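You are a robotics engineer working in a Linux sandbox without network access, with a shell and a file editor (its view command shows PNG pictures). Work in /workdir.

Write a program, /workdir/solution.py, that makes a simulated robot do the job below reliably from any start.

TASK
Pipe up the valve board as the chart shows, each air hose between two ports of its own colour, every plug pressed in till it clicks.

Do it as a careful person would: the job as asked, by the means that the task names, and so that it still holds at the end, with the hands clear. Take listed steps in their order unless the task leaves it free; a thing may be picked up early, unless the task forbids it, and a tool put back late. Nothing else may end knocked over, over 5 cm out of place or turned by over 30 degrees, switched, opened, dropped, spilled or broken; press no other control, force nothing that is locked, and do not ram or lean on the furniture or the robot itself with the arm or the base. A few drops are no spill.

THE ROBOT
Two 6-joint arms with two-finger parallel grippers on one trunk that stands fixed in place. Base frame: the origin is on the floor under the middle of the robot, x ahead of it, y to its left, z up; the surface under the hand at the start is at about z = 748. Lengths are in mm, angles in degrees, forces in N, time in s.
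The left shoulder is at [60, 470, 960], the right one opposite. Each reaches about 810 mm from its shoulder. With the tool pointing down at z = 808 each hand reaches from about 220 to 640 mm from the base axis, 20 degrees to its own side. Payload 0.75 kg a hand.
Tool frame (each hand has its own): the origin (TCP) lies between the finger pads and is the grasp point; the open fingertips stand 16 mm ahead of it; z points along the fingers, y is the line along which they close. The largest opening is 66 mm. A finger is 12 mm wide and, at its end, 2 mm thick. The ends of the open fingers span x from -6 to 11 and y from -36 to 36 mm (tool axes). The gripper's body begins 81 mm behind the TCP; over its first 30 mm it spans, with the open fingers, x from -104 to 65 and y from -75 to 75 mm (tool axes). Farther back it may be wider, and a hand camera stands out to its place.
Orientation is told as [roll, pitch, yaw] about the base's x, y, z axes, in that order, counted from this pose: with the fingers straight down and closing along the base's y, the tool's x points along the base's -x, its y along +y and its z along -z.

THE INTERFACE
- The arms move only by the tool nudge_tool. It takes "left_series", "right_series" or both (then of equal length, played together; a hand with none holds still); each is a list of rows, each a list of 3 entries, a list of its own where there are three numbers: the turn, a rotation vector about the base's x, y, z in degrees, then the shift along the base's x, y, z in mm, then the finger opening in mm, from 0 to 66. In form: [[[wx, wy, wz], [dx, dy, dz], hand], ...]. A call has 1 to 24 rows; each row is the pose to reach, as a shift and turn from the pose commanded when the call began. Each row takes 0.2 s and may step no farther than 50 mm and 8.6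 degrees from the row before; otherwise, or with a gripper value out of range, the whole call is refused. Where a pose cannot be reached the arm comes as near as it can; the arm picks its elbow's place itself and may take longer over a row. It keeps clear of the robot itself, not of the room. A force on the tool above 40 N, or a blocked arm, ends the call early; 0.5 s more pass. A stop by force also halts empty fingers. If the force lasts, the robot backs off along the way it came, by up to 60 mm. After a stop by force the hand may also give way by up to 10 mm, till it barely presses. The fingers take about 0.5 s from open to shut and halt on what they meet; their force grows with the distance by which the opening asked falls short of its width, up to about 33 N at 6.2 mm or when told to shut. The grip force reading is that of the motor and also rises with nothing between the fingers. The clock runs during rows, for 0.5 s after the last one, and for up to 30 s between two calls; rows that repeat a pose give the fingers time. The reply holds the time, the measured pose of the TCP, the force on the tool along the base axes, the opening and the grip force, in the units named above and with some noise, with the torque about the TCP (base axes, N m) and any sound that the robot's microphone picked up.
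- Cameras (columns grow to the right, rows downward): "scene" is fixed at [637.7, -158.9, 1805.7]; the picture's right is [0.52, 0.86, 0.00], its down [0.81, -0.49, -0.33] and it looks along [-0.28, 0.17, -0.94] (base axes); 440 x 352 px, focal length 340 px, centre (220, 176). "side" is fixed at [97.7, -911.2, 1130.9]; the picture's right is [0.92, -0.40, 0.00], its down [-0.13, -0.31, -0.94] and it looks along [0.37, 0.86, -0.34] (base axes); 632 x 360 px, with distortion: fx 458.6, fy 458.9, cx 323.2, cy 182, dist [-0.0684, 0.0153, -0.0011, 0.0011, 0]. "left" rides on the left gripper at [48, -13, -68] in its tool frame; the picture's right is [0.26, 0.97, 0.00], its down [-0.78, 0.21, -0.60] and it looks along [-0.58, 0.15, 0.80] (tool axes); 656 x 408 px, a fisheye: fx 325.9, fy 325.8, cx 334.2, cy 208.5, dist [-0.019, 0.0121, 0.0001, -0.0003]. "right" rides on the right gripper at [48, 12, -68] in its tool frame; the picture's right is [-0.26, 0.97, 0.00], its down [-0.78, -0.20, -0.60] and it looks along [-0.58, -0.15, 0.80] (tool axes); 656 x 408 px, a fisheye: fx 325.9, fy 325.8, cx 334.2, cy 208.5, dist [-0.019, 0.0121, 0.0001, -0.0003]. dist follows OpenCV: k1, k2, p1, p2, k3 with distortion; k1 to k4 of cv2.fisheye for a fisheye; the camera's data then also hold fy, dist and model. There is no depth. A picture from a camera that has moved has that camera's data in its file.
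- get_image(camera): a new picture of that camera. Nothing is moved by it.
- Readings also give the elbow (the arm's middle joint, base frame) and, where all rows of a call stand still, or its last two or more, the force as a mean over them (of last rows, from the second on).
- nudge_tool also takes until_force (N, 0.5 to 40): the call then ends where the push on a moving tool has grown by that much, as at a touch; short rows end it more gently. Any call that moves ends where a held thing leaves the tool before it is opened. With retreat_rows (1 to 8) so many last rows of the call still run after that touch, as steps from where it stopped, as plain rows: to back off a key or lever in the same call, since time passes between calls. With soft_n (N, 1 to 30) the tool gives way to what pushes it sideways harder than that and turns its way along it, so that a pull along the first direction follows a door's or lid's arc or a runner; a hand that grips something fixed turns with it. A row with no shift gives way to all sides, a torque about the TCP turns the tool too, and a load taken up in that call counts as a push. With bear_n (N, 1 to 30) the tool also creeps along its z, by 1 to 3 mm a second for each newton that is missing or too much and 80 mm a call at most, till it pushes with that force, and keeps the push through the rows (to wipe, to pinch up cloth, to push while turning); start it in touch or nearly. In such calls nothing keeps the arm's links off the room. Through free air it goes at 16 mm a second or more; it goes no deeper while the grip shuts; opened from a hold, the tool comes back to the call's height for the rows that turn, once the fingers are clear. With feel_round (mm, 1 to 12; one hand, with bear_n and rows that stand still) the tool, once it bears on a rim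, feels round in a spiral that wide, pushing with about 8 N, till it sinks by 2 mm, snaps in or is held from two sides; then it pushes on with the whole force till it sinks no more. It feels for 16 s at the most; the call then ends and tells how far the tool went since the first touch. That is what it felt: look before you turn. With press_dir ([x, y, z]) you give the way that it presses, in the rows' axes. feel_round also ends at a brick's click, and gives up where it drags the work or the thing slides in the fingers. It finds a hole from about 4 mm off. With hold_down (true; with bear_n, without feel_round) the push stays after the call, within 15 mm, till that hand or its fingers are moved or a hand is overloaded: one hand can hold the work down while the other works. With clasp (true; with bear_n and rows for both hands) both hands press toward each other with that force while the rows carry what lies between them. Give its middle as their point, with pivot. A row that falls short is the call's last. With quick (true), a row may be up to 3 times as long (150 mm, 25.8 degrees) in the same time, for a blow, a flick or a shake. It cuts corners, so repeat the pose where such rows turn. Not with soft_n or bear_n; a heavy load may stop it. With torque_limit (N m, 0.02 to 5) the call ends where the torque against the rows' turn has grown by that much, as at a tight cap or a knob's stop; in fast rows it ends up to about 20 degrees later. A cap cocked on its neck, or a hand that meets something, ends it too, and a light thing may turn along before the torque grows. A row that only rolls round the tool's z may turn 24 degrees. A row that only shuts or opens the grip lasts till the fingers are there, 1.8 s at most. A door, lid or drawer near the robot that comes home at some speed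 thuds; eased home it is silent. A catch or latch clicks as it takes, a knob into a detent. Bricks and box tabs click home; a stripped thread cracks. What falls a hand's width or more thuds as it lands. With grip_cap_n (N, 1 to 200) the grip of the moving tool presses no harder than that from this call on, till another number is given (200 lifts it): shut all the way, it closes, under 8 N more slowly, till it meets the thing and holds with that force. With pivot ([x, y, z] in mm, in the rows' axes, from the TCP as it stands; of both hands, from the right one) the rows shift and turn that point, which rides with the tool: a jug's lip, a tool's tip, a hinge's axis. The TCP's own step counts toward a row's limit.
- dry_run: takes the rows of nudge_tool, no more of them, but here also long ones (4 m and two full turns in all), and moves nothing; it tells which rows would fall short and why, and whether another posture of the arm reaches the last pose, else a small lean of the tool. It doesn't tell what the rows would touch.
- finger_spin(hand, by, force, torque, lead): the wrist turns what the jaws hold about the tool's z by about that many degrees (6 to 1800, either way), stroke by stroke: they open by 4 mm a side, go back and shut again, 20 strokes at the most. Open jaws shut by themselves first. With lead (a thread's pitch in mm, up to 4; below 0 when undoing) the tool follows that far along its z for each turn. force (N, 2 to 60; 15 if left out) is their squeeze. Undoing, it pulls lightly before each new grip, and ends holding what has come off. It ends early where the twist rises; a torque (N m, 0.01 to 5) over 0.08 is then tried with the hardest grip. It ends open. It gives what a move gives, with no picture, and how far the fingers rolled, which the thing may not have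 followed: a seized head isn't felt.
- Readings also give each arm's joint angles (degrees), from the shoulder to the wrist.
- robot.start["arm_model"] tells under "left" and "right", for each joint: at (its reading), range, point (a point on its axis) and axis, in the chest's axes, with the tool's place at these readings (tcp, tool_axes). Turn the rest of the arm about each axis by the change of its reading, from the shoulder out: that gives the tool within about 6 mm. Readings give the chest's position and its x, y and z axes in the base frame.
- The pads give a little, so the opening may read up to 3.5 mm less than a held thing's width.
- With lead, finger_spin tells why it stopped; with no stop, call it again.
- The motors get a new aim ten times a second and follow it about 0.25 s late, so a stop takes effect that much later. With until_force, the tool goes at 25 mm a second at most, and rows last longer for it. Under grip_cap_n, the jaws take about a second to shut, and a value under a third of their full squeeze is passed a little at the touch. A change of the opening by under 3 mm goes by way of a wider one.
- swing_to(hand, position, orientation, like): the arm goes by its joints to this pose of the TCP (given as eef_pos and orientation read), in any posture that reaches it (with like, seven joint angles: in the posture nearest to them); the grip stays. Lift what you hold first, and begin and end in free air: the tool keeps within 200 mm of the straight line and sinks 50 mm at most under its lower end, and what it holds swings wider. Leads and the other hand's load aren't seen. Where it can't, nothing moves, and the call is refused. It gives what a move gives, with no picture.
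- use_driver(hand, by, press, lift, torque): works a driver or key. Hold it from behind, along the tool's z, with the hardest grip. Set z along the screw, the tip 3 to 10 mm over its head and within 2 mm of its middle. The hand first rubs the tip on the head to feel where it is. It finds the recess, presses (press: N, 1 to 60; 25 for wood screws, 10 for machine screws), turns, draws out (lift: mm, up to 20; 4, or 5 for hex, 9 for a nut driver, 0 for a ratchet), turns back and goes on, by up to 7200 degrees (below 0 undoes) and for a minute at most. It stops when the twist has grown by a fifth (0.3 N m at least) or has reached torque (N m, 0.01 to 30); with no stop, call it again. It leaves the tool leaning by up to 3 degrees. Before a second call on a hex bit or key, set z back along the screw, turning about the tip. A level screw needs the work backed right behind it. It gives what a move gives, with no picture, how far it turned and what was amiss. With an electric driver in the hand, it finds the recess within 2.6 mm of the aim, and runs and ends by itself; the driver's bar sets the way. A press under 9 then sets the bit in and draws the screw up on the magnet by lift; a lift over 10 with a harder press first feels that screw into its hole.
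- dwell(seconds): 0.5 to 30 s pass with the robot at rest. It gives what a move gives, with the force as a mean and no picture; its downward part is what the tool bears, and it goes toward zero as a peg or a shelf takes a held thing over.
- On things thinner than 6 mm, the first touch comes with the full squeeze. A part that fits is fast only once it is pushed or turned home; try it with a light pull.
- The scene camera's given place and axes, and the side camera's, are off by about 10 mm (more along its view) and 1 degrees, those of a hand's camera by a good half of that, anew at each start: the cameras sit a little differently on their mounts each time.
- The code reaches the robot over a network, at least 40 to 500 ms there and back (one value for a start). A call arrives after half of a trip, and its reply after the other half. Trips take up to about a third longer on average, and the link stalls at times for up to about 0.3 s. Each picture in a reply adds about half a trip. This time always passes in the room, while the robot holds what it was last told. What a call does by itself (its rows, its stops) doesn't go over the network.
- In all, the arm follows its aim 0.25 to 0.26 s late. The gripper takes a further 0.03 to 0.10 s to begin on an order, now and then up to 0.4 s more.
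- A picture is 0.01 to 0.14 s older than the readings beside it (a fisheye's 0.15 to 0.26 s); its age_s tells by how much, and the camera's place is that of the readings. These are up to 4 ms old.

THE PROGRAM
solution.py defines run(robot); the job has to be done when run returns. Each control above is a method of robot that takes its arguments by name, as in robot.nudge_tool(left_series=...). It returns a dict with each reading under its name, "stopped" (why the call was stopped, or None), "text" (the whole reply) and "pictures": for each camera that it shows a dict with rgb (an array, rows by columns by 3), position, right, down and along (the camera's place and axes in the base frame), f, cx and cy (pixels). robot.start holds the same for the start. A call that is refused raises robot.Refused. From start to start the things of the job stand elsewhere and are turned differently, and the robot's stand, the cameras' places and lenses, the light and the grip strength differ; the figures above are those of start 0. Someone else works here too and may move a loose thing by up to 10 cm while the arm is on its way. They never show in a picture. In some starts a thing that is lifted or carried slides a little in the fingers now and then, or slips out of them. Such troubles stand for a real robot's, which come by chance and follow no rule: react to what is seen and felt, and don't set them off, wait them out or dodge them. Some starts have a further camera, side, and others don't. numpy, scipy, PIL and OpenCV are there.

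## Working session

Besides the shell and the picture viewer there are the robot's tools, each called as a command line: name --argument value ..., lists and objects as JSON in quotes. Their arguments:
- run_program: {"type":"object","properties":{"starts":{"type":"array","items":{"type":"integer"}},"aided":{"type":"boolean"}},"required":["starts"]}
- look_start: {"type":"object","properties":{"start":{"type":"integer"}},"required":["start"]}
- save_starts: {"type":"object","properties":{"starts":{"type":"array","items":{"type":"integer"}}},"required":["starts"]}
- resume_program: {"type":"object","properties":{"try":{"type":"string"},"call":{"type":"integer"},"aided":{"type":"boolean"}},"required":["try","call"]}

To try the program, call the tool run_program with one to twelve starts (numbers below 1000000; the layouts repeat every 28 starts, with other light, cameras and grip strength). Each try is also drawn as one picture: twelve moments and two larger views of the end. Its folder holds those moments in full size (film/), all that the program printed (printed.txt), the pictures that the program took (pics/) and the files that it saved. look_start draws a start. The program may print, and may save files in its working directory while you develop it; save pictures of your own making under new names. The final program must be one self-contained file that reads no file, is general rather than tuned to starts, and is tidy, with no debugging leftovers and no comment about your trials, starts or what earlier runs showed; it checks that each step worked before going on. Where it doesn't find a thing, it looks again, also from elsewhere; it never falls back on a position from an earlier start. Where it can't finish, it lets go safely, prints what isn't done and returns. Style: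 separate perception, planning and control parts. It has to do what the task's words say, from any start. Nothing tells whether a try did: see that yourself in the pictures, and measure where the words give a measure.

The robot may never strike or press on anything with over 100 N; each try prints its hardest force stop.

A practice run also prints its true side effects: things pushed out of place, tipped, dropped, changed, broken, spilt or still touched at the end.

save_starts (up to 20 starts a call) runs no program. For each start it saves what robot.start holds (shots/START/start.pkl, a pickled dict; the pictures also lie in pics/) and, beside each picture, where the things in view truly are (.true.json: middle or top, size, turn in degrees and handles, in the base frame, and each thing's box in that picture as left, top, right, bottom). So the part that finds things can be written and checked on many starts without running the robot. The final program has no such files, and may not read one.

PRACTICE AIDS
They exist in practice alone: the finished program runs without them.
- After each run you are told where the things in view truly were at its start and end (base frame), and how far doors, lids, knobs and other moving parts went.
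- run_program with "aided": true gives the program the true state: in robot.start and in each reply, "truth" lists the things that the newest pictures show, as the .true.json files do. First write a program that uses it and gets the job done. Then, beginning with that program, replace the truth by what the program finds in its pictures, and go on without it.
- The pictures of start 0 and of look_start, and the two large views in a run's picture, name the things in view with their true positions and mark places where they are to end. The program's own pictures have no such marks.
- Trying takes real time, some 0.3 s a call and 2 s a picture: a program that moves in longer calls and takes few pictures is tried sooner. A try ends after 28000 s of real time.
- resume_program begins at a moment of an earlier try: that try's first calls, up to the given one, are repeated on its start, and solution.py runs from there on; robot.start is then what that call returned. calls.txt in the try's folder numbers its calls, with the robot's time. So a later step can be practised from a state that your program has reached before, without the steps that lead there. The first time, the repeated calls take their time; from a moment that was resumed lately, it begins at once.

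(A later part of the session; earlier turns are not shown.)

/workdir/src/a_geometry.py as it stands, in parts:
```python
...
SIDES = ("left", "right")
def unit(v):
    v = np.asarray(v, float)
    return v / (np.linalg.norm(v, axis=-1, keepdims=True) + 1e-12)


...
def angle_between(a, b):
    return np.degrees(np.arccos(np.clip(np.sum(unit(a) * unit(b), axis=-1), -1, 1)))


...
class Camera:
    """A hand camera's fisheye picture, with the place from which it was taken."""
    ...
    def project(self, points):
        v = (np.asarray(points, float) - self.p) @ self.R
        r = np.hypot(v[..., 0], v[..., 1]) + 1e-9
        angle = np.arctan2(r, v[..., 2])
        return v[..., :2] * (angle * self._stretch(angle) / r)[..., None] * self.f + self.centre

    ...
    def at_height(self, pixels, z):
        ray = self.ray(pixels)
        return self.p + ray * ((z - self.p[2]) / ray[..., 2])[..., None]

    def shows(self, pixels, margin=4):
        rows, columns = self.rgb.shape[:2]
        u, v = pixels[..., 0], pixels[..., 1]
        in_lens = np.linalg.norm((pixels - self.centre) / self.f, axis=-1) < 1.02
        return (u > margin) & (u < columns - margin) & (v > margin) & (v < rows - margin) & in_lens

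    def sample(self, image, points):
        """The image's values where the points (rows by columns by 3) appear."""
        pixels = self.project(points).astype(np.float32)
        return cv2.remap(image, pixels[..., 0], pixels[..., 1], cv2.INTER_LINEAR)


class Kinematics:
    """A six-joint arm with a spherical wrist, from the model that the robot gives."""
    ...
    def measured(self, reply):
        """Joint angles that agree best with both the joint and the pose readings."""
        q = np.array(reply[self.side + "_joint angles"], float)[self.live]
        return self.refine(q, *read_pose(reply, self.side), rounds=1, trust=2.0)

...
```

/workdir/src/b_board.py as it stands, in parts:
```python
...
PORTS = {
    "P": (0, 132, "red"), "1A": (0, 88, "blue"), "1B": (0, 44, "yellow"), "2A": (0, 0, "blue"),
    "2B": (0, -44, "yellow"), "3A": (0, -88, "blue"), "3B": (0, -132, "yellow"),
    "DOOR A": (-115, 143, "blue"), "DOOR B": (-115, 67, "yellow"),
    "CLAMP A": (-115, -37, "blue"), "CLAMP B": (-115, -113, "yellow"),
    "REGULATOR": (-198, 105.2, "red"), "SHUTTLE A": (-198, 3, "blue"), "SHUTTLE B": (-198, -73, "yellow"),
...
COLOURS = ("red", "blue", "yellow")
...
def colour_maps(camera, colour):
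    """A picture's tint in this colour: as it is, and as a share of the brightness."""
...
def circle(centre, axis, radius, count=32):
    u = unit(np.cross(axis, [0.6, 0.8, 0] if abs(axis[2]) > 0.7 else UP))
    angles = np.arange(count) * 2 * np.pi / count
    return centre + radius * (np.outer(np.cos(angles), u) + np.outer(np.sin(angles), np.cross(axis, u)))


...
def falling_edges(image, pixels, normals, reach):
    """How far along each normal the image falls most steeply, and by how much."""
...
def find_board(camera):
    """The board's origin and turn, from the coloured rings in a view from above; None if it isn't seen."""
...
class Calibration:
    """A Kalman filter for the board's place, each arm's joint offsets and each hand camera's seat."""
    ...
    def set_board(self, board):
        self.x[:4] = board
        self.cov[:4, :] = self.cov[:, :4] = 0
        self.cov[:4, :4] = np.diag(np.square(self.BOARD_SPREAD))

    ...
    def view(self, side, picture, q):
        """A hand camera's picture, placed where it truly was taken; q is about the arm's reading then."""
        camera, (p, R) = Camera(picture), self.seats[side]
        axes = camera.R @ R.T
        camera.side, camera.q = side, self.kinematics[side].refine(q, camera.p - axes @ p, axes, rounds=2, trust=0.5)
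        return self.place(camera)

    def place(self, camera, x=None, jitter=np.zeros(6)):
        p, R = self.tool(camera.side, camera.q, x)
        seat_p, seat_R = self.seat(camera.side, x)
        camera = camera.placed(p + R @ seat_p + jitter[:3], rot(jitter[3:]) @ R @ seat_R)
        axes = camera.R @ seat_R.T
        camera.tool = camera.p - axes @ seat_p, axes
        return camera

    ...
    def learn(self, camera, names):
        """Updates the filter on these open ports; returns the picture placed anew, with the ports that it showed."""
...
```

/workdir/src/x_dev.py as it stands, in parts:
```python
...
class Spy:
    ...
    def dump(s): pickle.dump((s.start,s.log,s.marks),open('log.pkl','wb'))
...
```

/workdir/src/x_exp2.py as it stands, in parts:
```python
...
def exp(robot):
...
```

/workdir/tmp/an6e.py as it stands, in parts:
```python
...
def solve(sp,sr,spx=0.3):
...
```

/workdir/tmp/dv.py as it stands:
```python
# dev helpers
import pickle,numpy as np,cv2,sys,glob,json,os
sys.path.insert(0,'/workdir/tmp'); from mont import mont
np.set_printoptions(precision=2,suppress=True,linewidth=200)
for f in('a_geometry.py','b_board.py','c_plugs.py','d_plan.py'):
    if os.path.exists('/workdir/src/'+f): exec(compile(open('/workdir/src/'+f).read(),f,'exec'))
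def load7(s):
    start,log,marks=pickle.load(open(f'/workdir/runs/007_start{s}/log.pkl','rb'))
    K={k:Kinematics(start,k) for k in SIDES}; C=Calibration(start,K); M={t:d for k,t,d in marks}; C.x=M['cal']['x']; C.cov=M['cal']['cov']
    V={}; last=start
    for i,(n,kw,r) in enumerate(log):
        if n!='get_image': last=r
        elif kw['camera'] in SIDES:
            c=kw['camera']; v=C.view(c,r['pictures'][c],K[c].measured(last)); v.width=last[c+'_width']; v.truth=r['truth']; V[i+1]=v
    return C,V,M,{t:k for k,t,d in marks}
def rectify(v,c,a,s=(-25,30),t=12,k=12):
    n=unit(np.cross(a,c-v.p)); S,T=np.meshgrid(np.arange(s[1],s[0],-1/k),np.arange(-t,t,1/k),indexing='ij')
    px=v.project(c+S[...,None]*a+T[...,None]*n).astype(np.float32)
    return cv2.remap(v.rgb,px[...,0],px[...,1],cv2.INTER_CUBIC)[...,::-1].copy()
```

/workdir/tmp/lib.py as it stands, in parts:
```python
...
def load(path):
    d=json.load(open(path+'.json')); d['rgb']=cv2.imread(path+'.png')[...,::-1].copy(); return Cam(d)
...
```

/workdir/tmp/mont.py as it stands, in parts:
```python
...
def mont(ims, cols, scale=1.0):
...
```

View /workdir/tmp/a.png

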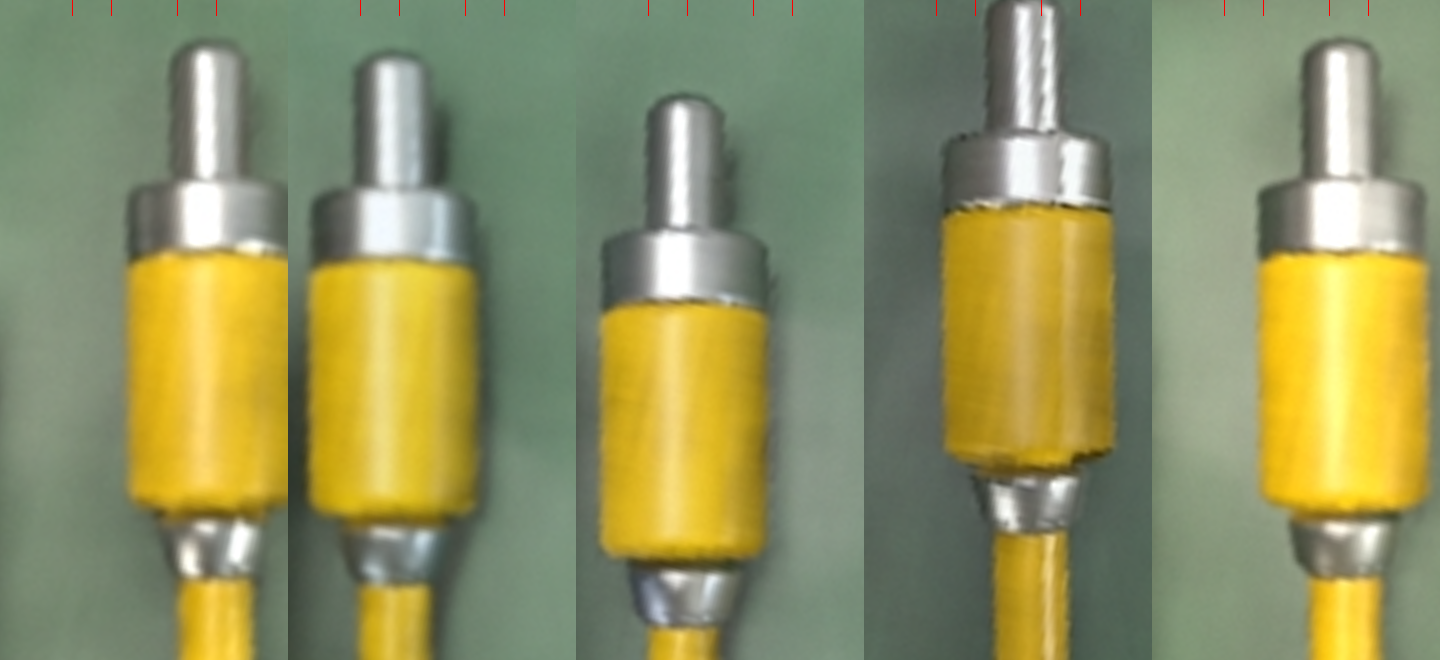

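```bash
cd /workdir && cat > src/c_plugs.py <<'EOF'


# ======================================================================================
# Perception: plugs and hoses
# ======================================================================================

# Places along a plug's axis, from the middle of its coloured barrel toward its tip.
TIP_END, COLLAR_END, BARREL_END, FERRULE_END = 28.0, 16.0, 10.0, -15.5
BARREL_RADIUS, TIP_RADIUS, HOSE_RADIUS = 7.0, 3.0, 3.0
HOSE_LENGTH = 390.0

# Spots on and beside a plug: group, place along the axis, place across it, the plug's radius there.
PLUG_SPOTS = np.array(
    [(0, s, t, 7) for s in (-7, -2.5, 2.5, 7) for t in (-5, -2, 2, 5)]
    + [(1, s, t, 0) for s in (-7, 0, 7) for t in (-9.5, 9.5)]
    + [(2, 13, t, 7) for t in (-4, 0, 4)] + [(2, s, 0, 3) for s in (20, 25)]
    + [(3, -13, t, 4) for t in (-1.5, 1.5)]
    + [(4, s, 0, 3) for s in (-19, -23, -27)]
    + [(5, s, t, 0) for s in (-19, -25) for t in (-6, 6)], float)


class Plug:
    """A plug's estimated pose: its barrel's middle, the direction of its tip, and their covariance."""

    def __init__(self, colour, centre, axis, cov=None, score=0.0):
        self.colour, self.centre, self.axis, self.score = colour, np.array(centre, float), unit(axis), score
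        self.cov = np.zeros((6, 6)) if cov is None else cov

    @property
    def tip(self):
        return self.centre + TIP_END * self.axis

    def blurred(self, mm, degrees):
        spread = np.r_[np.broadcast_to(mm, 3), np.radians(np.broadcast_to(degrees, 3))]
        return Plug(self.colour, self.centre, self.axis, self.cov + np.diag(spread ** 2), self.score)

    def moved(self, p, R):
        """This plug, given in a frame that has this place and these axes, in the outer frame."""
        both = np.kron(np.eye(2), R)
        return Plug(self.colour, p + R @ self.centre, R @ self.axis, both @ self.cov @ both.T, self.score)

    def within(self, p, R):
        return self.moved(-R.T @ p, R.T)


def finger_corners(width, sign, z):
    """The corners of a finger's cross-section in the tool's frame."""
    half, thickness = 5 + 0.235 * (16 - z), 2 + 0.33 * (16 - z)
    return [(3 + k * half, sign * (width / 2 + t), z) for k in (-1, 1) for t in (0, thickness)]


def open_view(camera):
    """1 where the picture shows the room, 0 where it shows the hand's own fingers or nothing."""
    if "open" not in camera.cache:
        rows, columns = camera.rgb.shape[:2]
        mask = camera.shows(np.stack(np.meshgrid(np.arange(columns), np.arange(rows)), axis=-1), 1).astype(np.float32)
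        p, R = camera.tool
        for sign, z in itertools.product((1, -1), range(16, -60, -8)):
            corners = np.array(finger_corners(camera.width, sign, z) + finger_corners(camera.width, sign, z - 8))
            cv2.fillConvexPoly(mask, cv2.convexHull(camera.project(p + corners @ R.T).astype(np.int32)), 0)
        camera.cache["open"] = mask
    return camera.cache["open"]


def colourness(camera, colour):
    """1 where a pixel clearly has the hose's colour, 0 where it clearly hasn't."""
    return np.clip((colour_maps(camera, colour)[1] - 0.15) / 0.25, 0, 1)


def view_frame(camera, centre, axis):
    """The directions square to a plug's axis that lie across the view, and toward the camera."""
    across = unit(np.cross(axis, centre - camera.p))
    return across, np.cross(axis, across)


def plug_scores(camera, colour, centres, axes):
    """How well the picture's colours agree with plugs in these poses, at most 1."""
    group, s, t, radius = PLUG_SPOTS.T
    across, toward = view_frame(camera, centres, axes)
    local = np.array([s, t, np.sqrt(np.maximum(radius ** 2 - t ** 2, 0))]).T
    points = centres[:, None] + local @ np.stack([axes, across, toward], axis=1)
    values, seen = camera.sample(colourness(camera, colour), points), camera.sample(open_view(camera), points)
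    members = (group[:, None] == np.arange(6)) / np.bincount(group.astype(int))
    weight = seen @ members
    barrel, beside, steel, ferrule, hose, by_hose = (((values * seen) @ members + 0.02) / (weight + 0.05)).T
    shape = (1 - beside) * (1 - steel) * (1 - 0.4 * ferrule) * (0.5 + 0.5 * hose * (1 - by_hose))
    return barrel ** 2 * shape * np.minimum(weight[:, 0] / 0.6, 1)


def plug_edges(camera, centre, axis):
    """Points on a plug's visible edges, the directions out across them, and which are edges of its colour."""
    across, toward = view_frame(camera, centre, axis)
    height, ahead = (camera.p - centre) @ toward, (camera.p - centre) @ axis
    rows = []

    def sides(radius, places, coloured):
        lean = radius / max(height, 2 * radius)
        rows.extend((s, k * radius * np.sqrt(1 - lean ** 2), radius * lean, 0, k, coloured) for s in places for k in (-1, 1))

    def ring(s, radius, near, out, places, coloured):
        rows.extend((s, t, (1 if near else -1) * np.sqrt(radius ** 2 - t ** 2), out, 0, coloured) for t in places)

    sides(BARREL_RADIUS, np.linspace(-8, 8.5, 10), 1)
    ring(BARREL_END, BARREL_RADIUS, True, 1, np.linspace(-5.5, 5.5, 9), 1)
    ring(-BARREL_END - 0.4, BARREL_RADIUS - 0.4, ahead > -BARREL_END, -1, (-5.4, -4.6, 4.6, 5.4), 1)
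    if ahead < 0.5 * height:
        ring(FERRULE_END, HOSE_RADIUS + 0.3, True, 1, (-1.5, 0, 1.5), 1)
    sides(BARREL_RADIUS - 0.1, (12, 14), 0)
    ring(COLLAR_END, BARREL_RADIUS - 0.2, ahead < COLLAR_END, 1, (-5.4, -4.4, 4.4, 5.4), 0)
    if ahead > -0.8 * height:
        sides(TIP_RADIUS, (21, 23.5, 26), 0)
        ring(TIP_END, TIP_RADIUS - 0.8, ahead < TIP_END, 1, (-1.2, 0, 1.2), 0)
    rows, frame = np.array(rows, float), np.array([axis, across, toward])
    return centre + rows[:, :3] @ frame, rows[:, 3:5] @ frame[:2], rows[:, 5] > 0


def contrast_edges(rgb, pixels, normals, reach):
    """How far along each normal the picture changes most steeply, and by how much."""
    found = [falling_edges(image, pixels, normals, reach) for image in (rgb, -rgb)]
    first = found[0][1] * np.exp(-0.5 * (found[0][0] / reach) ** 2) > found[1][1] * np.exp(-0.5 * (found[1][0] / reach) ** 2)
    return np.where(first, found[0], found[1])


def fit_plug(camera, prior, first=None, reaches=(3.0, 2.0, 1.2, 0.8)):
    """Updates a plug's pose on its edges in a picture; first is where to begin, if not at the prior."""
    first = first or prior
    x0, x = np.r_[prior.centre, prior.axis], np.r_[first.centre, first.axis]
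    knowledge = np.linalg.inv(prior.cov)
    tint, grey = colour_maps(camera, prior.colour)[0], brightness(camera)
    for reach in reaches:
        points, out, coloured = plug_edges(camera, x[:3], x[3:])
        pixels = camera.project(points)
        scale = camera.f[0] / np.linalg.norm(x[:3] - camera.p)
        normals = unit(camera.project(points + out) - pixels)
        span = float(np.clip(np.round(reach * scale), 2, 12))
        off, fall = np.where(coloured, falling_edges(tint, pixels, normals, span), contrast_edges(grey, pixels, normals, span))
        seen = camera.sample(open_view(camera), (points - 0.8 * out)[None])[0] > 0.5
        usual = np.where(coloured, max(np.percentile(fall[coloured], 70), 6), 16)
        strength = np.clip(fall / usual, 0, 1) ** 2 * seen * np.where(coloured, 1, 0.5 * (reach < 1.5))
        arms, normals3 = points - x[:3], np.stack([np.sum((camera.project(points + 0.1 * e) - pixels) * normals, axis=1) * 10
                                                   for e in np.eye(3)], axis=1)
        # A change of the axis turns the plug about its barrel's middle.
        jacobian = np.c_[normals3, np.cross(np.cross(arms, normals3), x[3:])]
        step, sigma = np.zeros(6), 0.45 + 0.05 * scale
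        for gate in (span, 2 * sigma, 1.5 * sigma):
            weight = strength / sigma ** 2 / (1 + ((off - jacobian @ step) / gate) ** 2) ** 2
            information = knowledge + jacobian.T @ (jacobian * weight[:, None])
            step = np.linalg.solve(information, jacobian.T @ (weight * off) + knowledge @ (x0 - x))
        x = np.r_[x[:3] + step[:3], unit(x[3:] + step[3:])]
    agrees = np.minimum(strength * 4, 1) * (np.abs(off - jacobian @ step) < 2 * sigma)
    share = agrees[coloured].sum() / max(seen[coloured].sum(), 16)
    steel = (agrees[~coloured].sum() + 1) / (seen[~coloured].sum() + 2)
    score = plug_scores(camera, prior.colour, x[None, :3], x[None, 3:])[0] * share * (0.6 + 0.4 * steel)
    return Plug(prior.colour, x[:3], x[3:], np.linalg.inv(information), score)


def brightness(camera):
    if "grey" not in camera.cache:
        camera.cache["grey"] = cv2.GaussianBlur(camera.rgb.astype(np.float32) @ np.float32([0.5, 0.1, 0.4]), (0, 0), 0.6)
    return camera.cache["grey"]


def find_plugs(camera, colour, allowed):
    """The plugs of this colour in a picture, the clearest first; allowed tells which places are of interest."""
    mask = cv2.morphologyEx((colourness(camera, colour) > 0.5).astype(np.uint8), cv2.MORPH_CLOSE, np.ones((3, 3)))
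    thickness = cv2.GaussianBlur(cv2.distanceTransform(mask, cv2.DIST_L2, 5), (0, 0), 1.0)
    rows, columns = np.nonzero((thickness == cv2.dilate(thickness, np.ones((7, 7)))) & (thickness > 2.8))
    turn, tilt, shift, size = np.array(list(itertools.product(
        np.radians(np.arange(0, 360, 15)), np.radians([-40, 0, 40]), (-3, 0, 3), (0.72, 0.86, 1)))).T
    guesses = []
    for row, column in zip(rows, columns):
        ray, distance = camera.ray([column, row]), BARREL_RADIUS * camera.f[0] / (thickness[row, column] + 0.3)
        if not allowed(camera.p + np.outer((0.72, 0.86, 1, 1.1), ray) * distance).any():
            continue
        u = unit(np.cross(ray, camera.R[:, 1]))
        axes = (np.outer(np.cos(turn), u) + np.outer(np.sin(turn), np.cross(ray, u))) * np.cos(tilt)[:, None] + np.outer(np.sin(tilt), ray)
        centres = camera.p + np.outer(size * distance, ray) + shift[:, None] * axes
        scores = plug_scores(camera, colour, centres, axes)
        best = np.argmax(scores)
        guesses.append(Plug(colour, centres[best], axes[best], score=scores[best]))
    plugs = []
    for guess in sorted(guesses, key=lambda plug: -plug.score)[:12]:
        if guess.score > 0.3:
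            plug = fit_plug(camera, guess.blurred(0.2 * np.linalg.norm(guess.centre - camera.p), 25))
            if plug.score > 0.3 and allowed(plug.centre[None])[0]:
                plugs.append(plug)
    plugs.sort(key=lambda plug: -plug.score)
    return [plug for i, plug in enumerate(plugs) if all(
        np.linalg.norm(np.cross(other.centre - camera.p, unit(plug.centre - camera.p))) > 9 for other in plugs[:i])]
EOF
python3 - <<'EOF'
import re
s=open('/workdir/src/b_board.py').read()
print('tool' in s)
EOF
cat >> tmp/dv.py <<'EOF'
def draw(v,plugs,mask=True):
    im=v.rgb[...,::-1].copy()
    if mask:
        m=open_view(v); e=cv2.Canny((m*255).astype(np.uint8),50,100)>0; im[e]=(255,0,255)
    for p in plugs:
        pts,_,col=plug_edges(v,p.centre,p.axis)
        for x,k in zip(v.project(pts),col): cv2.circle(im,tuple(np.round(x*8).astype(int)),6,(255,255,255) if k else (0,0,0),-1,cv2.LINE_AA,3)
        x=v.project(p.tip+5*p.axis); cv2.putText(im,'%.2f'%p.score,(int(x[0]),int(x[1])),0,0.4,(0,255,255),1)
    return im
EOF
python3 - <<'EOF'
exec(open('/workdir/tmp/dv.py').read())
import time
ims=[]
for s in(0,5,13,20):
    C,V,M,N=load7(s)
    for n in(N['pre']-1,):
        v=V[n]; t=time.time(); P=[p for c in COLOURS for p in find_plugs(v,c,lambda x:np.ones(len(x),bool))]; print('t',time.time()-t)
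        for p in P: print(s,n,p.colour,p.centre,p.axis,'%.2f'%p.score,np.sqrt(np.diag(p.cov)))
        ims.append(draw(v,P))
cv2.imwrite('/workdir/tmp/a.png',mont(ims,2))
EOF
```

```text
True
t 1.1668334007263184
0 36 red [287.99 201.52 736.12] [-0.3  -0.91  0.28] 0.61 [2.75 0.25 2.04 0.15 0.4  0.13]
0 36 red [249.69 232.17 736.92] [-0.34 -0.91  0.24] 0.49 [3.68 0.48 2.3  0.16 0.39 0.11]
0 36 yellow [508.81 197.5  745.49] [-0.16 -0.98 -0.1 ] 0.66 [0.15 0.16 1.01 0.06 0.43 0.03]
t 1.0013978481292725
5 37 yellow [469.83 251.3  743.53] [-0.08 -1.   -0.05] 0.73 [0.12 0.15 0.88 0.03 0.43 0.04]
t 1.1596004962921143
13 32 red [282.86 132.59 742.88] [-0.14 -0.99 -0.01] 0.58 [2.68 0.66 2.26 0.07 0.43 0.03]
13 32 red [329.99 126.19 743.11] [-0.14 -0.99 -0.02] 0.54 [1.53 0.6  1.79 0.06 0.43 0.03]
13 32 yellow [448.64 158.21 746.65] [-0.06 -0.99 -0.08] 0.69 [0.06 0.14 0.8  0.02 0.43 0.04]
t 0.7994201183319092
20 36 red [248.16 167.14 740.16] [ 0.16 -0.98 -0.1 ] 0.61 [1.95 0.18 1.3  0.08 0.43 0.05]
20 36 yellow [455.15 166.92 745.2 ] [ 0.04 -1.   -0.06] 0.79 [0.07 0.1  0.69 0.02 0.43 0.05]
```

View /workdir/tmp/a.png

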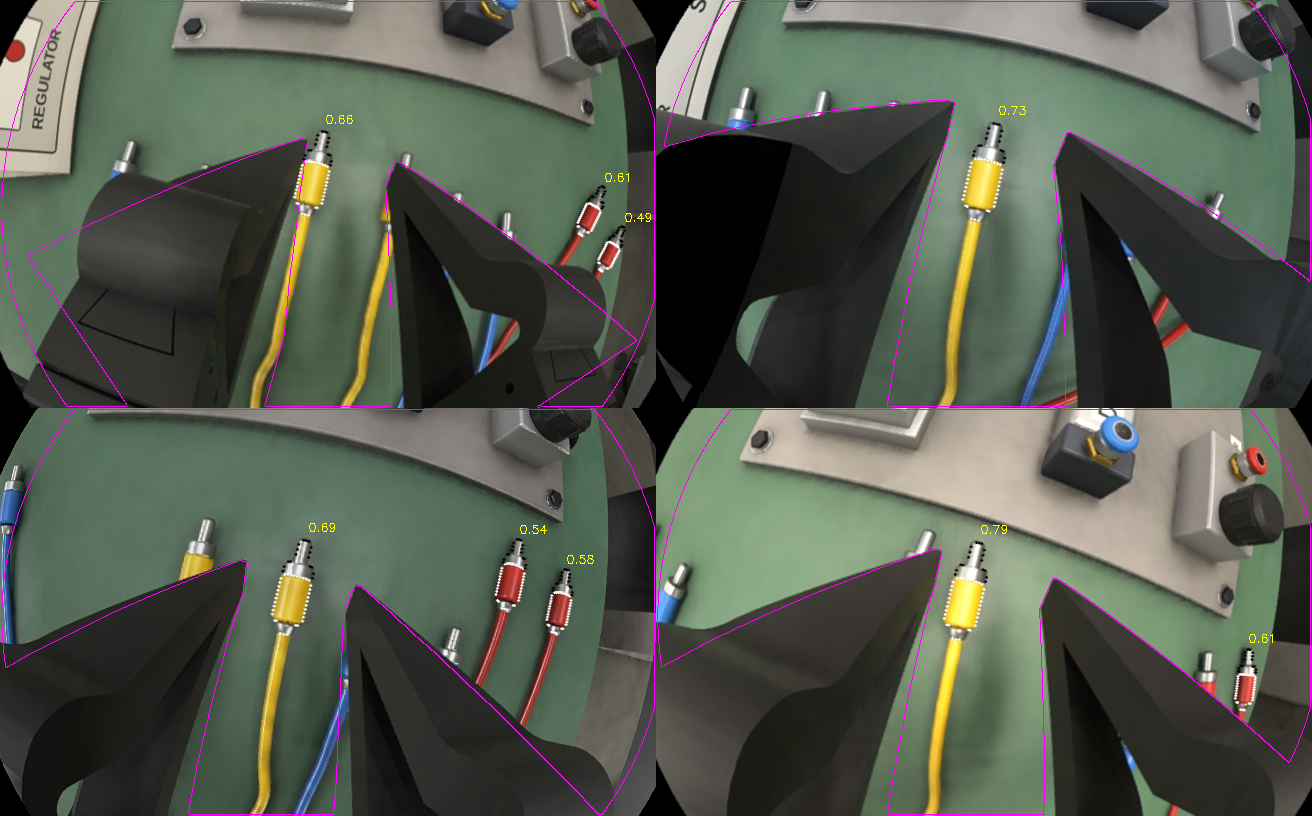

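```bash
cd /workdir && cat tmp/an6.py | head -30; python3 - <<'EOF'
import pickle
d=pickle.load(open('/workdir/tmp/cal6.pkl','rb')); print(type(d), list(d)[:10] if isinstance(d,dict) else len(d))
EOF
ls runs/006_start3 runs/006_start3/pics | head -20; cat tmp/t3.py | head -30
```

```text
import sys; sys.path.insert(0,'tmp')
from lib import *
out={}
for st in (3,5,8,12,14,22,23):
    LOG,MOV=pickle.load(open(f'runs/006_start{st}/log.pkl','rb'))
    S=pickle.load(open(f'shots/{st}/start.pkl','rb'))
    cam=Cam(S['pictures']['right']); m=match_board(ring_marks(cam,790,(200,750,-320,320)))
    B=np.mean([p-MODEL[k] for k,p in m],0)
    W=MODEL+B
    rec=[]
    for tag,side,r,last in LOG:
        cam=Cam(r['pictures'][side])
        c=fit_camera(cam,W,12,3.5)
        if c is None: print(st,side,'none'); continue
        print(st,side,tag,len(c.used),'%.2f'%c.rms,c.x,np.array(last[side+'_joint angles']))
        rec.append(dict(side=side,tag=tag,cam={k:v for k,v in cam.d.items() if k!='rgb'},x=c.x,cov=c.cov,used=c.used,rms=c.rms,fit=c.fit,last=last))
    out[st]=(B,rec)
pickle.dump(out,open('tmp/an6.pkl','wb'))
<class 'dict'> [3, 5, 8, 12, 14, 22, 23]
runs/006_start3:
calls.txt
film
film.png
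log.pkl
pics
printed.txt
solution.py

runs/006_start3/pics:
000_left.json
000_left.png
000_right.json
000_right.png
000_scene.json
000_scene.png
000_side.json
000_side.png
009_left.json
009_left.png
import pickle,time,sys
for f in('a_geometry','b_board'): exec(open(f'src/{f}.py').read())
np.set_printoptions(precision=2,suppress=True,linewidth=200)
out={}
for st in (3,5,8,12,14,22,23):
    S=pickle.load(open(f'shots/{st}/start.pkl','rb')); LOG,MOV=pickle.load(open(f'runs/006_start{st}/log.pkl','rb'))
    K={s:Kinematics(S,s) for s in SIDES}; C=Calibration(S,K); t=time.time()
    v=C.view('right',S['pictures']['right'],K['right'].measured(S)); b=find_board(v); C.set_board(b); print(st,b,time.time()-t)
    n=[len(C.learn(C.view(s,S['pictures'][s],K[s].measured(S)),PORTS)) for s in('right','left')]; err=[]
    for tag,side,r,last in LOG:
        v=C.view(side,r['pictures'][side],K[side].measured(last)); x0=C.x.copy(); seen=C.learn(v,PORTS); n.append(len(seen))
        if seen: err.append(np.median([np.linalg.norm(v.project(C.from_board(PORT_PLACE[k],x0))-u)*np.linalg.norm(C.port(k)-v.p)/326 for k,u in seen.items()]))
    print(n,time.time()-t); print(np.round(err,1)); print(C.x[:4],C.x[4:16],C.x[16:],sep='\n'); out[st]=(C.x,C.cov)
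print(np.sqrt(np.diag(C.cov))); pickle.dump(out,open('tmp/cal6.pkl','wb'))
```

```bash
cd /workdir && cat > tmp/mkviews.py <<'EOF'
exec(open('/workdir/tmp/dv.py').read())
out=[]
def truthplugs(st):
    th={}
    for c in('scene','side','left','right'):
        for t in json.load(open(f'/workdir/shots/{st}/pics/000_{c}.true.json'))['things']:
            if 'plug' in t['name']: th[str(t['centre'])]=t
    return list(th.values())
def pack(st,v,C,width,tag):
    return dict(st=st,tag=tag,png=cv2.imencode('.png',v.rgb)[1],d={k:x for k,x in v.__dict__.items() if k not in('rgb','cache','truth')}|{'width':width},table=C.table_z,board=C.x[:4].copy(),truth=truthplugs(st))
for st in (3,5,8,12,14,22,23):
    S=pickle.load(open(f'shots/{st}/start.pkl','rb')); LOG,MOV=pickle.load(open(f'runs/006_start{st}/log.pkl','rb'))
    K={s:Kinematics(S,s) for s in SIDES}; C=Calibration(S,K)
    C.set_board(find_board(C.view('right',S['pictures']['right'],K['right'].measured(S))))
    V=[(C.view(s,S['pictures'][s],K[s].measured(S)),66) for s in('right','left')]+[(C.view(side,r['pictures'][side],K[side].measured(last)),last[side+'_width']) for tag,side,r,last in LOG]
    for v,w in V: C.learn(v,PORTS)
    for i,(v,w) in enumerate(V): out.append(pack(st,C.place(v),C,w,('6',i)))
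for st in(0,2,5,10,13,20):
    C,V,M,N=load7(st)
    for n,v in V.items():
        if n<=N['grip']: out.append(pack(st,v,C,v.width,('7',n)))
pickle.dump(out,open('tmp/views.pkl','wb')); print(len(out))
EOF
python3 tmp/mkviews.py; cat >> tmp/dv.py <<'EOF'
def unpack(d):
    v=Camera.__new__(Camera); v.__dict__.update(d['d']); v.rgb=cv2.imdecode(d['png'],1); v.cache={}; return v
EOF
cat > tmp/ev1.py <<'EOF'
exec(open('/workdir/tmp/dv.py').read())
import time
D=pickle.load(open('tmp/views.pkl','rb'))[::int(sys.argv[1])]; hits=[];miss=[];fp=[]; t0=time.time()
for k,d in enumerate(D):
    v=unpack(d); T=d['truth']
    for col in COLOURS:
        P=find_plugs(v,col,lambda x:(np.linalg.norm(x-v.p,axis=1)<420)&(x[:,2]>690)); used=set()
        for t in T:
            if not t['name'].startswith(col): continue
            c=np.array(t['centre']); r=np.linalg.norm(c-v.p)
            m=[i for i,p in enumerate(P) if np.linalg.norm(np.cross(p.centre+9*p.axis-v.p,unit(c-v.p)))<9]
            if m: p=P[m[0]]; used|=set(m); hits.append((k,COLOURS.index(col),r,p.score,(d['table']+6-v.p[2])/(p.centre[2]-v.p[2])-1,np.degrees(np.arcsin(p.axis[2])),angle_between(p.axis,p.centre-v.p)))
            elif r<350 and (c-v.p)@v.R[:,2]>0.4*r and v.sample(open_view(v),(c+25*np.array([[1,0,0],[-1,0,0],[0,1,0],[0,-1,0]]))[None]).min()>0.5: miss.append((k,col,int(r),v.project(c).astype(int).tolist()))
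        fp+=[(k,col,round(float(p.score),2),v.project(p.centre).astype(int).tolist()) for i,p in enumerate(P) if i not in used]
H=np.array(hits); print('time/view',(time.time()-t0)/len(D),'hits',len(H),'miss',len(miss),'fp',len(fp))
for c in range(3):
  for lo,hi in((60,160),(160,260),(260,420)):
    h=H[(H[:,1]==c)&(H[:,2]>lo)&(H[:,2]<hi)]
    if len(h): print(COLOURS[c],lo,len(h),'score',np.percentile(h[:,3],[10,50]),'scale%',np.percentile(h[:,4]*100,[16,50,84]),'tilt',np.percentile(h[:,5],[16,50,84]))
ims=[]
for k,col,s,(x,y) in (miss[:24]+[(0,'',0,(0,0))]*24)[:24]+sorted(fp,key=lambda f:-f[2])[:24]:
    im=cv2.getRectSubPix(unpack(D[k]).rgb[...,::-1].copy(),(100,100),(float(x),float(y))); cv2.putText(im,'%s %s'%(col[:1],s),(2,12),0,0.4,(255,255,255),1); ims.append(im)
cv2.imwrite('tmp/a.png',mont(ims,12,1.1))
EOF
python3 tmp/ev1.py 2
```

```text
310
time/view 0.5443932271772816 hits 35 miss 38 fp 60
red 60 1 score [0.57 0.57] scale% [-1.1 -1.1 -1.1] tilt [-2.05 -2.05 -2.05]
red 160 3 score [0.55 0.58] scale% [-3.5  -3.39 -1.78] tilt [-1.61 -1.26 -0.94]
red 260 3 score [0.51 0.61] scale% [-5.99 -5.69 -4.91] tilt [ 0.73 13.94 15.41]
blue 60 3 score [0.36 0.54] scale% [-7.54 -1.69 -1.28] tilt [-0.88  2.31  2.42]
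blue 260 5 score [0.33 0.47] scale% [-2.89  1.33 10.33] tilt [-49.19  -4.57   4.83]
yellow 60 8 score [0.35 0.65] scale% [-2.35 -1.59 -1.1 ] tilt [-4.66 -3.68 -3.08]
yellow 160 1 score [0.66 0.66] scale% [-0.74 -0.74 -0.74] tilt [-5.6 -5.6 -5.6]
yellow 260 9 score [0.31 0.34] scale% [-2.68 -0.7   1.67] tilt [-68.63 -34.68  -5.41]
```

View /workdir/tmp/a.png

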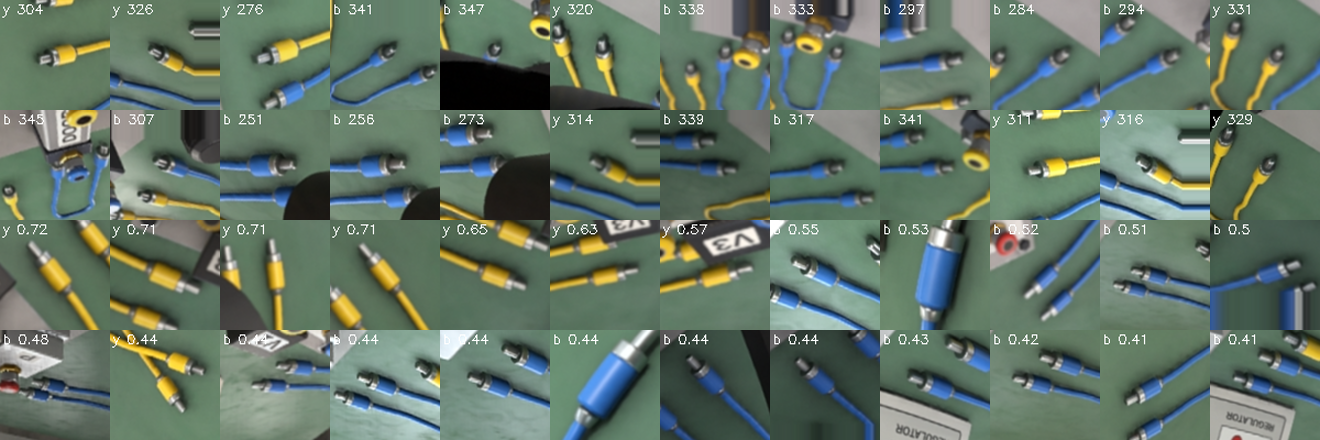

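```bash
cd /workdir && cat > tmp/ev2.py <<'EOF'
exec(open('/workdir/tmp/dv.py').read())
D=pickle.load(open('tmp/views.pkl','rb'))
if not os.path.exists('tmp/near.pkl'):
    out=[]
    for k,d in enumerate(D):
        v=unpack(d)
        if v.p[2]>960: continue
        for col in COLOURS:
            out+=[(k,col,p.centre,p.axis) for p in find_plugs(v,col,lambda x:(np.linalg.norm(x-v.p,axis=1)<240)&(x[:,2]<775)&(x[:,2]>720)) if p.score>0.4]
    pickle.dump(out,open('tmp/near.pkl','wb'))
out=pickle.load(open('tmp/near.pkl','rb')); res={}; stats=[]
for k,col,c,a in out:
    d=D[k]; v=unpack(d); c=v.at_height(v.project(c),d['table']+6); a=unit(a*[1,1,0])
    if not 50<angle_between(a,c-v.p)<130: continue
    p=fit_plug(v,Plug(col,c,a).blurred((5,5,0.05),(10,10,0.05))); f=fit_plug(v,Plug(col,c,a).blurred(15,20)); r=np.linalg.norm(c-v.p)
    stats.append((d['st'],COLOURS.index(col),r,(np.linalg.norm(f.centre-v.p)/np.linalg.norm(p.centre-v.p)-1)*100,np.degrees(np.arcsin(f.axis[2])),f.score,angle_between(a,c-v.p)))
    pts,o,cl=plug_edges(v,p.centre,p.axis); px=v.project(pts); nn=v.project(pts+o)-px; n=unit(nn); sc=np.linalg.norm(nn,axis=1)
    off,fall=np.where(cl,falling_edges(colour_maps(v,col)[0],px,n,3),contrast_edges(brightness(v),px,n,3)); seen=v.sample(open_view(v),(pts+1.5*o)[None])[0]>0.5
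    for x,oo,c1,e,s1,fl in zip(pts,o,cl,off/sc,seen,fall):
        if s1 and fl>10 and r<170: res.setdefault((bool(c1),'end' if abs(oo@p.axis)>0.5 else 'side',round(float((x-p.centre)@p.axis),1)),[]).append(e)
for k in sorted(res): print(k,len(res[k]),np.percentile(res[k],[16,50,84]))
S=np.array(stats)
for c in range(3):
  for lo,hi in((60,120),(120,170),(170,250)):
    h=S[(S[:,1]==c)&(S[:,2]>lo)&(S[:,2]<hi)]
    if len(h): print(COLOURS[c],lo,len(h),'range err%',np.percentile(h[:,3],[16,50,84]),'tilt',np.percentile(h[:,4],[16,50,84]),'score',np.percentile(h[:,5],[16,50,84]))
EOF
python3 tmp/ev2.py
```

```text
(False, 'end', 16.0) 57 [-0.73 -0.32 -0.04]
(False, 'end', 28.0) 57 [-1.19 -1.05 -0.71]
(False, 'side', 12.0) 25 [-1.37 -0.16  0.13]
(False, 'side', 14.0) 27 [-1.5  -0.18  0.04]
(False, 'side', 21.0) 43 [-1.14 -0.27  0.18]
(False, 'side', 23.5) 43 [-1.23 -0.25  0.15]
(False, 'side', 26.0) 38 [-1.3  -0.52  0.09]
(True, 'end', -15.5) 75 [-0.09  0.06  0.15]
(True, 'end', -10.4) 85 [-0.89 -0.71 -0.42]
(True, 'end', 10.0) 217 [-0.11 -0.02  0.09]
(True, 'side', -8.0) 45 [-0.34 -0.11 -0.  ]
(True, 'side', -6.2) 42 [-0.29 -0.06  0.01]
(True, 'side', -4.3) 41 [-0.25 -0.07  0.  ]
(True, 'side', -2.5) 42 [-0.24 -0.08 -0.  ]
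(True, 'side', -0.7) 40 [-0.25 -0.05  0.01]
(True, 'side', 1.2) 39 [-0.15 -0.06  0.01]
(True, 'side', 3.0) 39 [-0.22 -0.07  0.01]
(True, 'side', 4.8) 43 [-0.36 -0.09  0.01]
(True, 'side', 6.7) 42 [-0.35 -0.11  0.02]
(True, 'side', 8.5) 40 [-0.3  -0.09  0.02]
red 120 2 range err% [0.95 1.2  1.45] tilt [-1.04  0.12  1.28] score [0.55 0.55 0.56]
red 170 5 range err% [0.88 3.8  5.08] tilt [-1.91 -1.68 -0.65] score [0.57 0.59 0.62]
blue 60 3 range err% [0.59 1.38 1.9 ] tilt [-1.92 -1.63  3.47] score [0.57 0.58 0.63]
blue 120 5 range err% [-4.26  1.74  2.22] tilt [-2.72 -0.68  3.97] score [0.44 0.51 0.58]
blue 170 1 range err% [0.99 0.99 0.99] tilt [-3.66 -3.66 -3.66] score [0.63 0.63 0.63]
yellow 60 9 range err% [0.5  1.38 3.18] tilt [-4.38 -3.99 -3.51] score [0.56 0.64 0.69]
yellow 120 6 range err% [0.93 1.91 2.55] tilt [-5.63 -4.12 -3.4 ] score [0.69 0.73 0.74]
```

```bash
cd /workdir && python3 - <<'EOF'
s=open('src/c_plugs.py').read()
s=s.replace("sides(BARREL_RADIUS, np.linspace(-8, 8.5, 10), 1)","sides(BARREL_RADIUS - 0.07, np.linspace(-8, 8.5, 10), 1)")
s=s.replace("ring(-BARREL_END - 0.4, BARREL_RADIUS - 0.4, ahead > -BARREL_END, -1, (-5.4, -4.6, 4.6, 5.4), 1)","ring(0.3 - BARREL_END, BARREL_RADIUS - 0.4, ahead > -BARREL_END, -1, (-5.4, -4.6, 4.6, 5.4), 1)")
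s=s.replace("ring(COLLAR_END, BARREL","ring(COLLAR_END - 0.3, BARREL").replace("sides(BARREL_RADIUS - 0.1, (12, 14), 0)","sides(BARREL_RADIUS - 0.2, (12, 14), 0)")
s=s.replace("sides(TIP_RADIUS, (21, 23.5, 26), 0)","sides(TIP_RADIUS - 0.1, (20, 22.5, 25), 0)").replace("ring(TIP_END, TIP_RADIUS - 0.8,","ring(TIP_END - 0.9, TIP_RADIUS - 0.8,")
open('src/c_plugs.py','w').write(s)
EOF
python3 tmp/ev2.py | grep -v "True, 'side'"; python3 - <<'EOF'
exec(open('/workdir/tmp/dv.py').read())
ims=[]
for s in(0,2,5,13):
    C,V,M,N=load7(s); g,d=M['grip']['g'],M['grip']['d']; ns=[n for n in V if n>N['grip']]
    for n in ns[:4]:
        v=V[n]; prior=Plug('yellow',g-4*d,d).blurred((4,4,4),(10,10,10)).moved(*v.tool)
        p=fit_plug(v,prior,reaches=(4,3,2,1.2,0.8)); h=p.within(*v.tool)
        print(s,n,h.centre,h.tip,'theta %.1f'%np.degrees(np.arctan2(h.axis[0],h.axis[2])),'lat %.1f'%np.degrees(h.axis[1]),'%.2f'%p.score,np.sqrt(np.diag(h.cov))[[2,3]])
        if n==ns[2]: ims.append(cv2.getRectSubPix(draw(v,[p],False),(120,200),tuple(v.project(p.centre+5*p.axis))))
cv2.imwrite('/workdir/tmp/a.png',mont(ims,4,2.7))
EOF
```

```text
(False, 'end', 15.7) 58 [-0.44  0.01  0.29]
(False, 'end', 27.1) 58 [-0.37 -0.18  0.  ]
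(False, 'side', 12.0) 26 [-1.34 -0.11  0.19]
(False, 'side', 14.0) 27 [-1.5  -0.07  0.12]
(False, 'side', 20.0) 45 [-1.26 -0.46  0.21]
(False, 'side', 22.5) 44 [-1.32 -0.5   0.18]
(False, 'side', 25.0) 39 [-1.53 -0.49  0.14]
(True, 'end', -15.5) 75 [-0.06  0.05  0.15]
(True, 'end', -9.7) 91 [-0.31 -0.12  0.06]
(True, 'end', 10.0) 218 [-0.11 -0.02  0.1 ]
red 120 2 range err% [1.72 1.94 2.17] tilt [2.76 4.35 5.95] score [0.56 0.57 0.57]
red 170 5 range err% [1.3  1.74 2.9 ] tilt [-0.31  1.99  2.65] score [0.59 0.62 0.65]
blue 60 3 range err% [0.76 1.33 1.5 ] tilt [0.64 1.53 2.05] score [0.62 0.64 0.65]
blue 120 5 range err% [-6.79  0.07  0.77] tilt [-0.52  0.01  5.79] score [0.5  0.51 0.64]
blue 170 1 range err% [-1.63 -1.63 -1.63] tilt [-2.12 -2.12 -2.12] score [0.63 0.63 0.63]
yellow 60 9 range err% [-0.12  0.71  1.46] tilt [-1.54 -0.82 -0.33] score [0.6  0.76 0.79]
yellow 120 6 range err% [0.07 0.37 0.73] tilt [-1.88 -1.41 -0.92] score [0.75 0.77 0.81]
0 47 [-0.79 -0.02  8.95] [22.24  0.77 24.86] theta 55.4 lat 1.6 0.12 [0.65 0.14]
0 51 [ 0.42 -0.78  7.68] [25.34 -0.57 20.45] theta 62.9 lat 0.4 0.06 [0.73 0.16]
0 60 [ 0.22 -2.25  8.63] [25.6  -0.62 20.34] theta 65.2 lat 3.3 0.10 [2.2  0.16]
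0 67 [-1.18 -0.4   9.85] [22.51  0.03 24.76] theta 57.8 lat 0.9 0.05 [0.9  0.16]
2 47 [-0.79 -0.92  7.82] [22.18 -1.47 23.82] theta 55.1 lat -1.1 0.21 [0.52 0.14]
2 52 [-0.63 -0.53  7.9 ] [23.25  0.16 22.51] theta 58.6 lat 1.4 0.13 [0.54 0.15]
2 61 [-0.5  -0.43  7.96] [24.14 -0.13 21.25] theta 61.7 lat 0.6 0.13 [0.52 0.16]
2 68 [-0.24 -0.65  7.85] [24.91 -0.19 20.16] theta 63.9 lat 0.9 0.13 [0.53 0.16]
5 48 [-3.76  0.05  5.84] [19.17 -0.6  21.9 ] theta 55.0 lat -1.3 0.05 [2.66 0.15]
5 53 [-4.    0.17  6.76] [19.87 -0.36 21.39] theta 58.5 lat -1.1 0.04 [2.68 0.15]
5 62 [-3.66 -0.06  5.95] [20.18 -0.52 20.63] theta 58.4 lat -0.9 0.04 [2.72 0.15]
5 69 [-4.25  0.21  7.47] [20.1  -0.8  21.24] theta 60.5 lat -2.0 0.04 [2.67 0.15]
13 43 [-1.31  0.15  8.25] [21.25  0.63 24.83] theta 53.7 lat 1.0 0.02 [1.14 0.15]
13 48 [-0.82  1.08  7.47] [22.09  7.42 22.27] theta 57.1 lat 13.0 0.01 [1.04 0.14]
13 57 [-1.96  2.11 12.57] [21.61  5.18 27.37] theta 57.9 lat 6.3 0.04 [0.99 0.16]
13 64 [-2.01  1.31  8.06] [19.91  5.42 24.99] theta 52.3 lat 8.4 0.01 [1.42 0.14]
```

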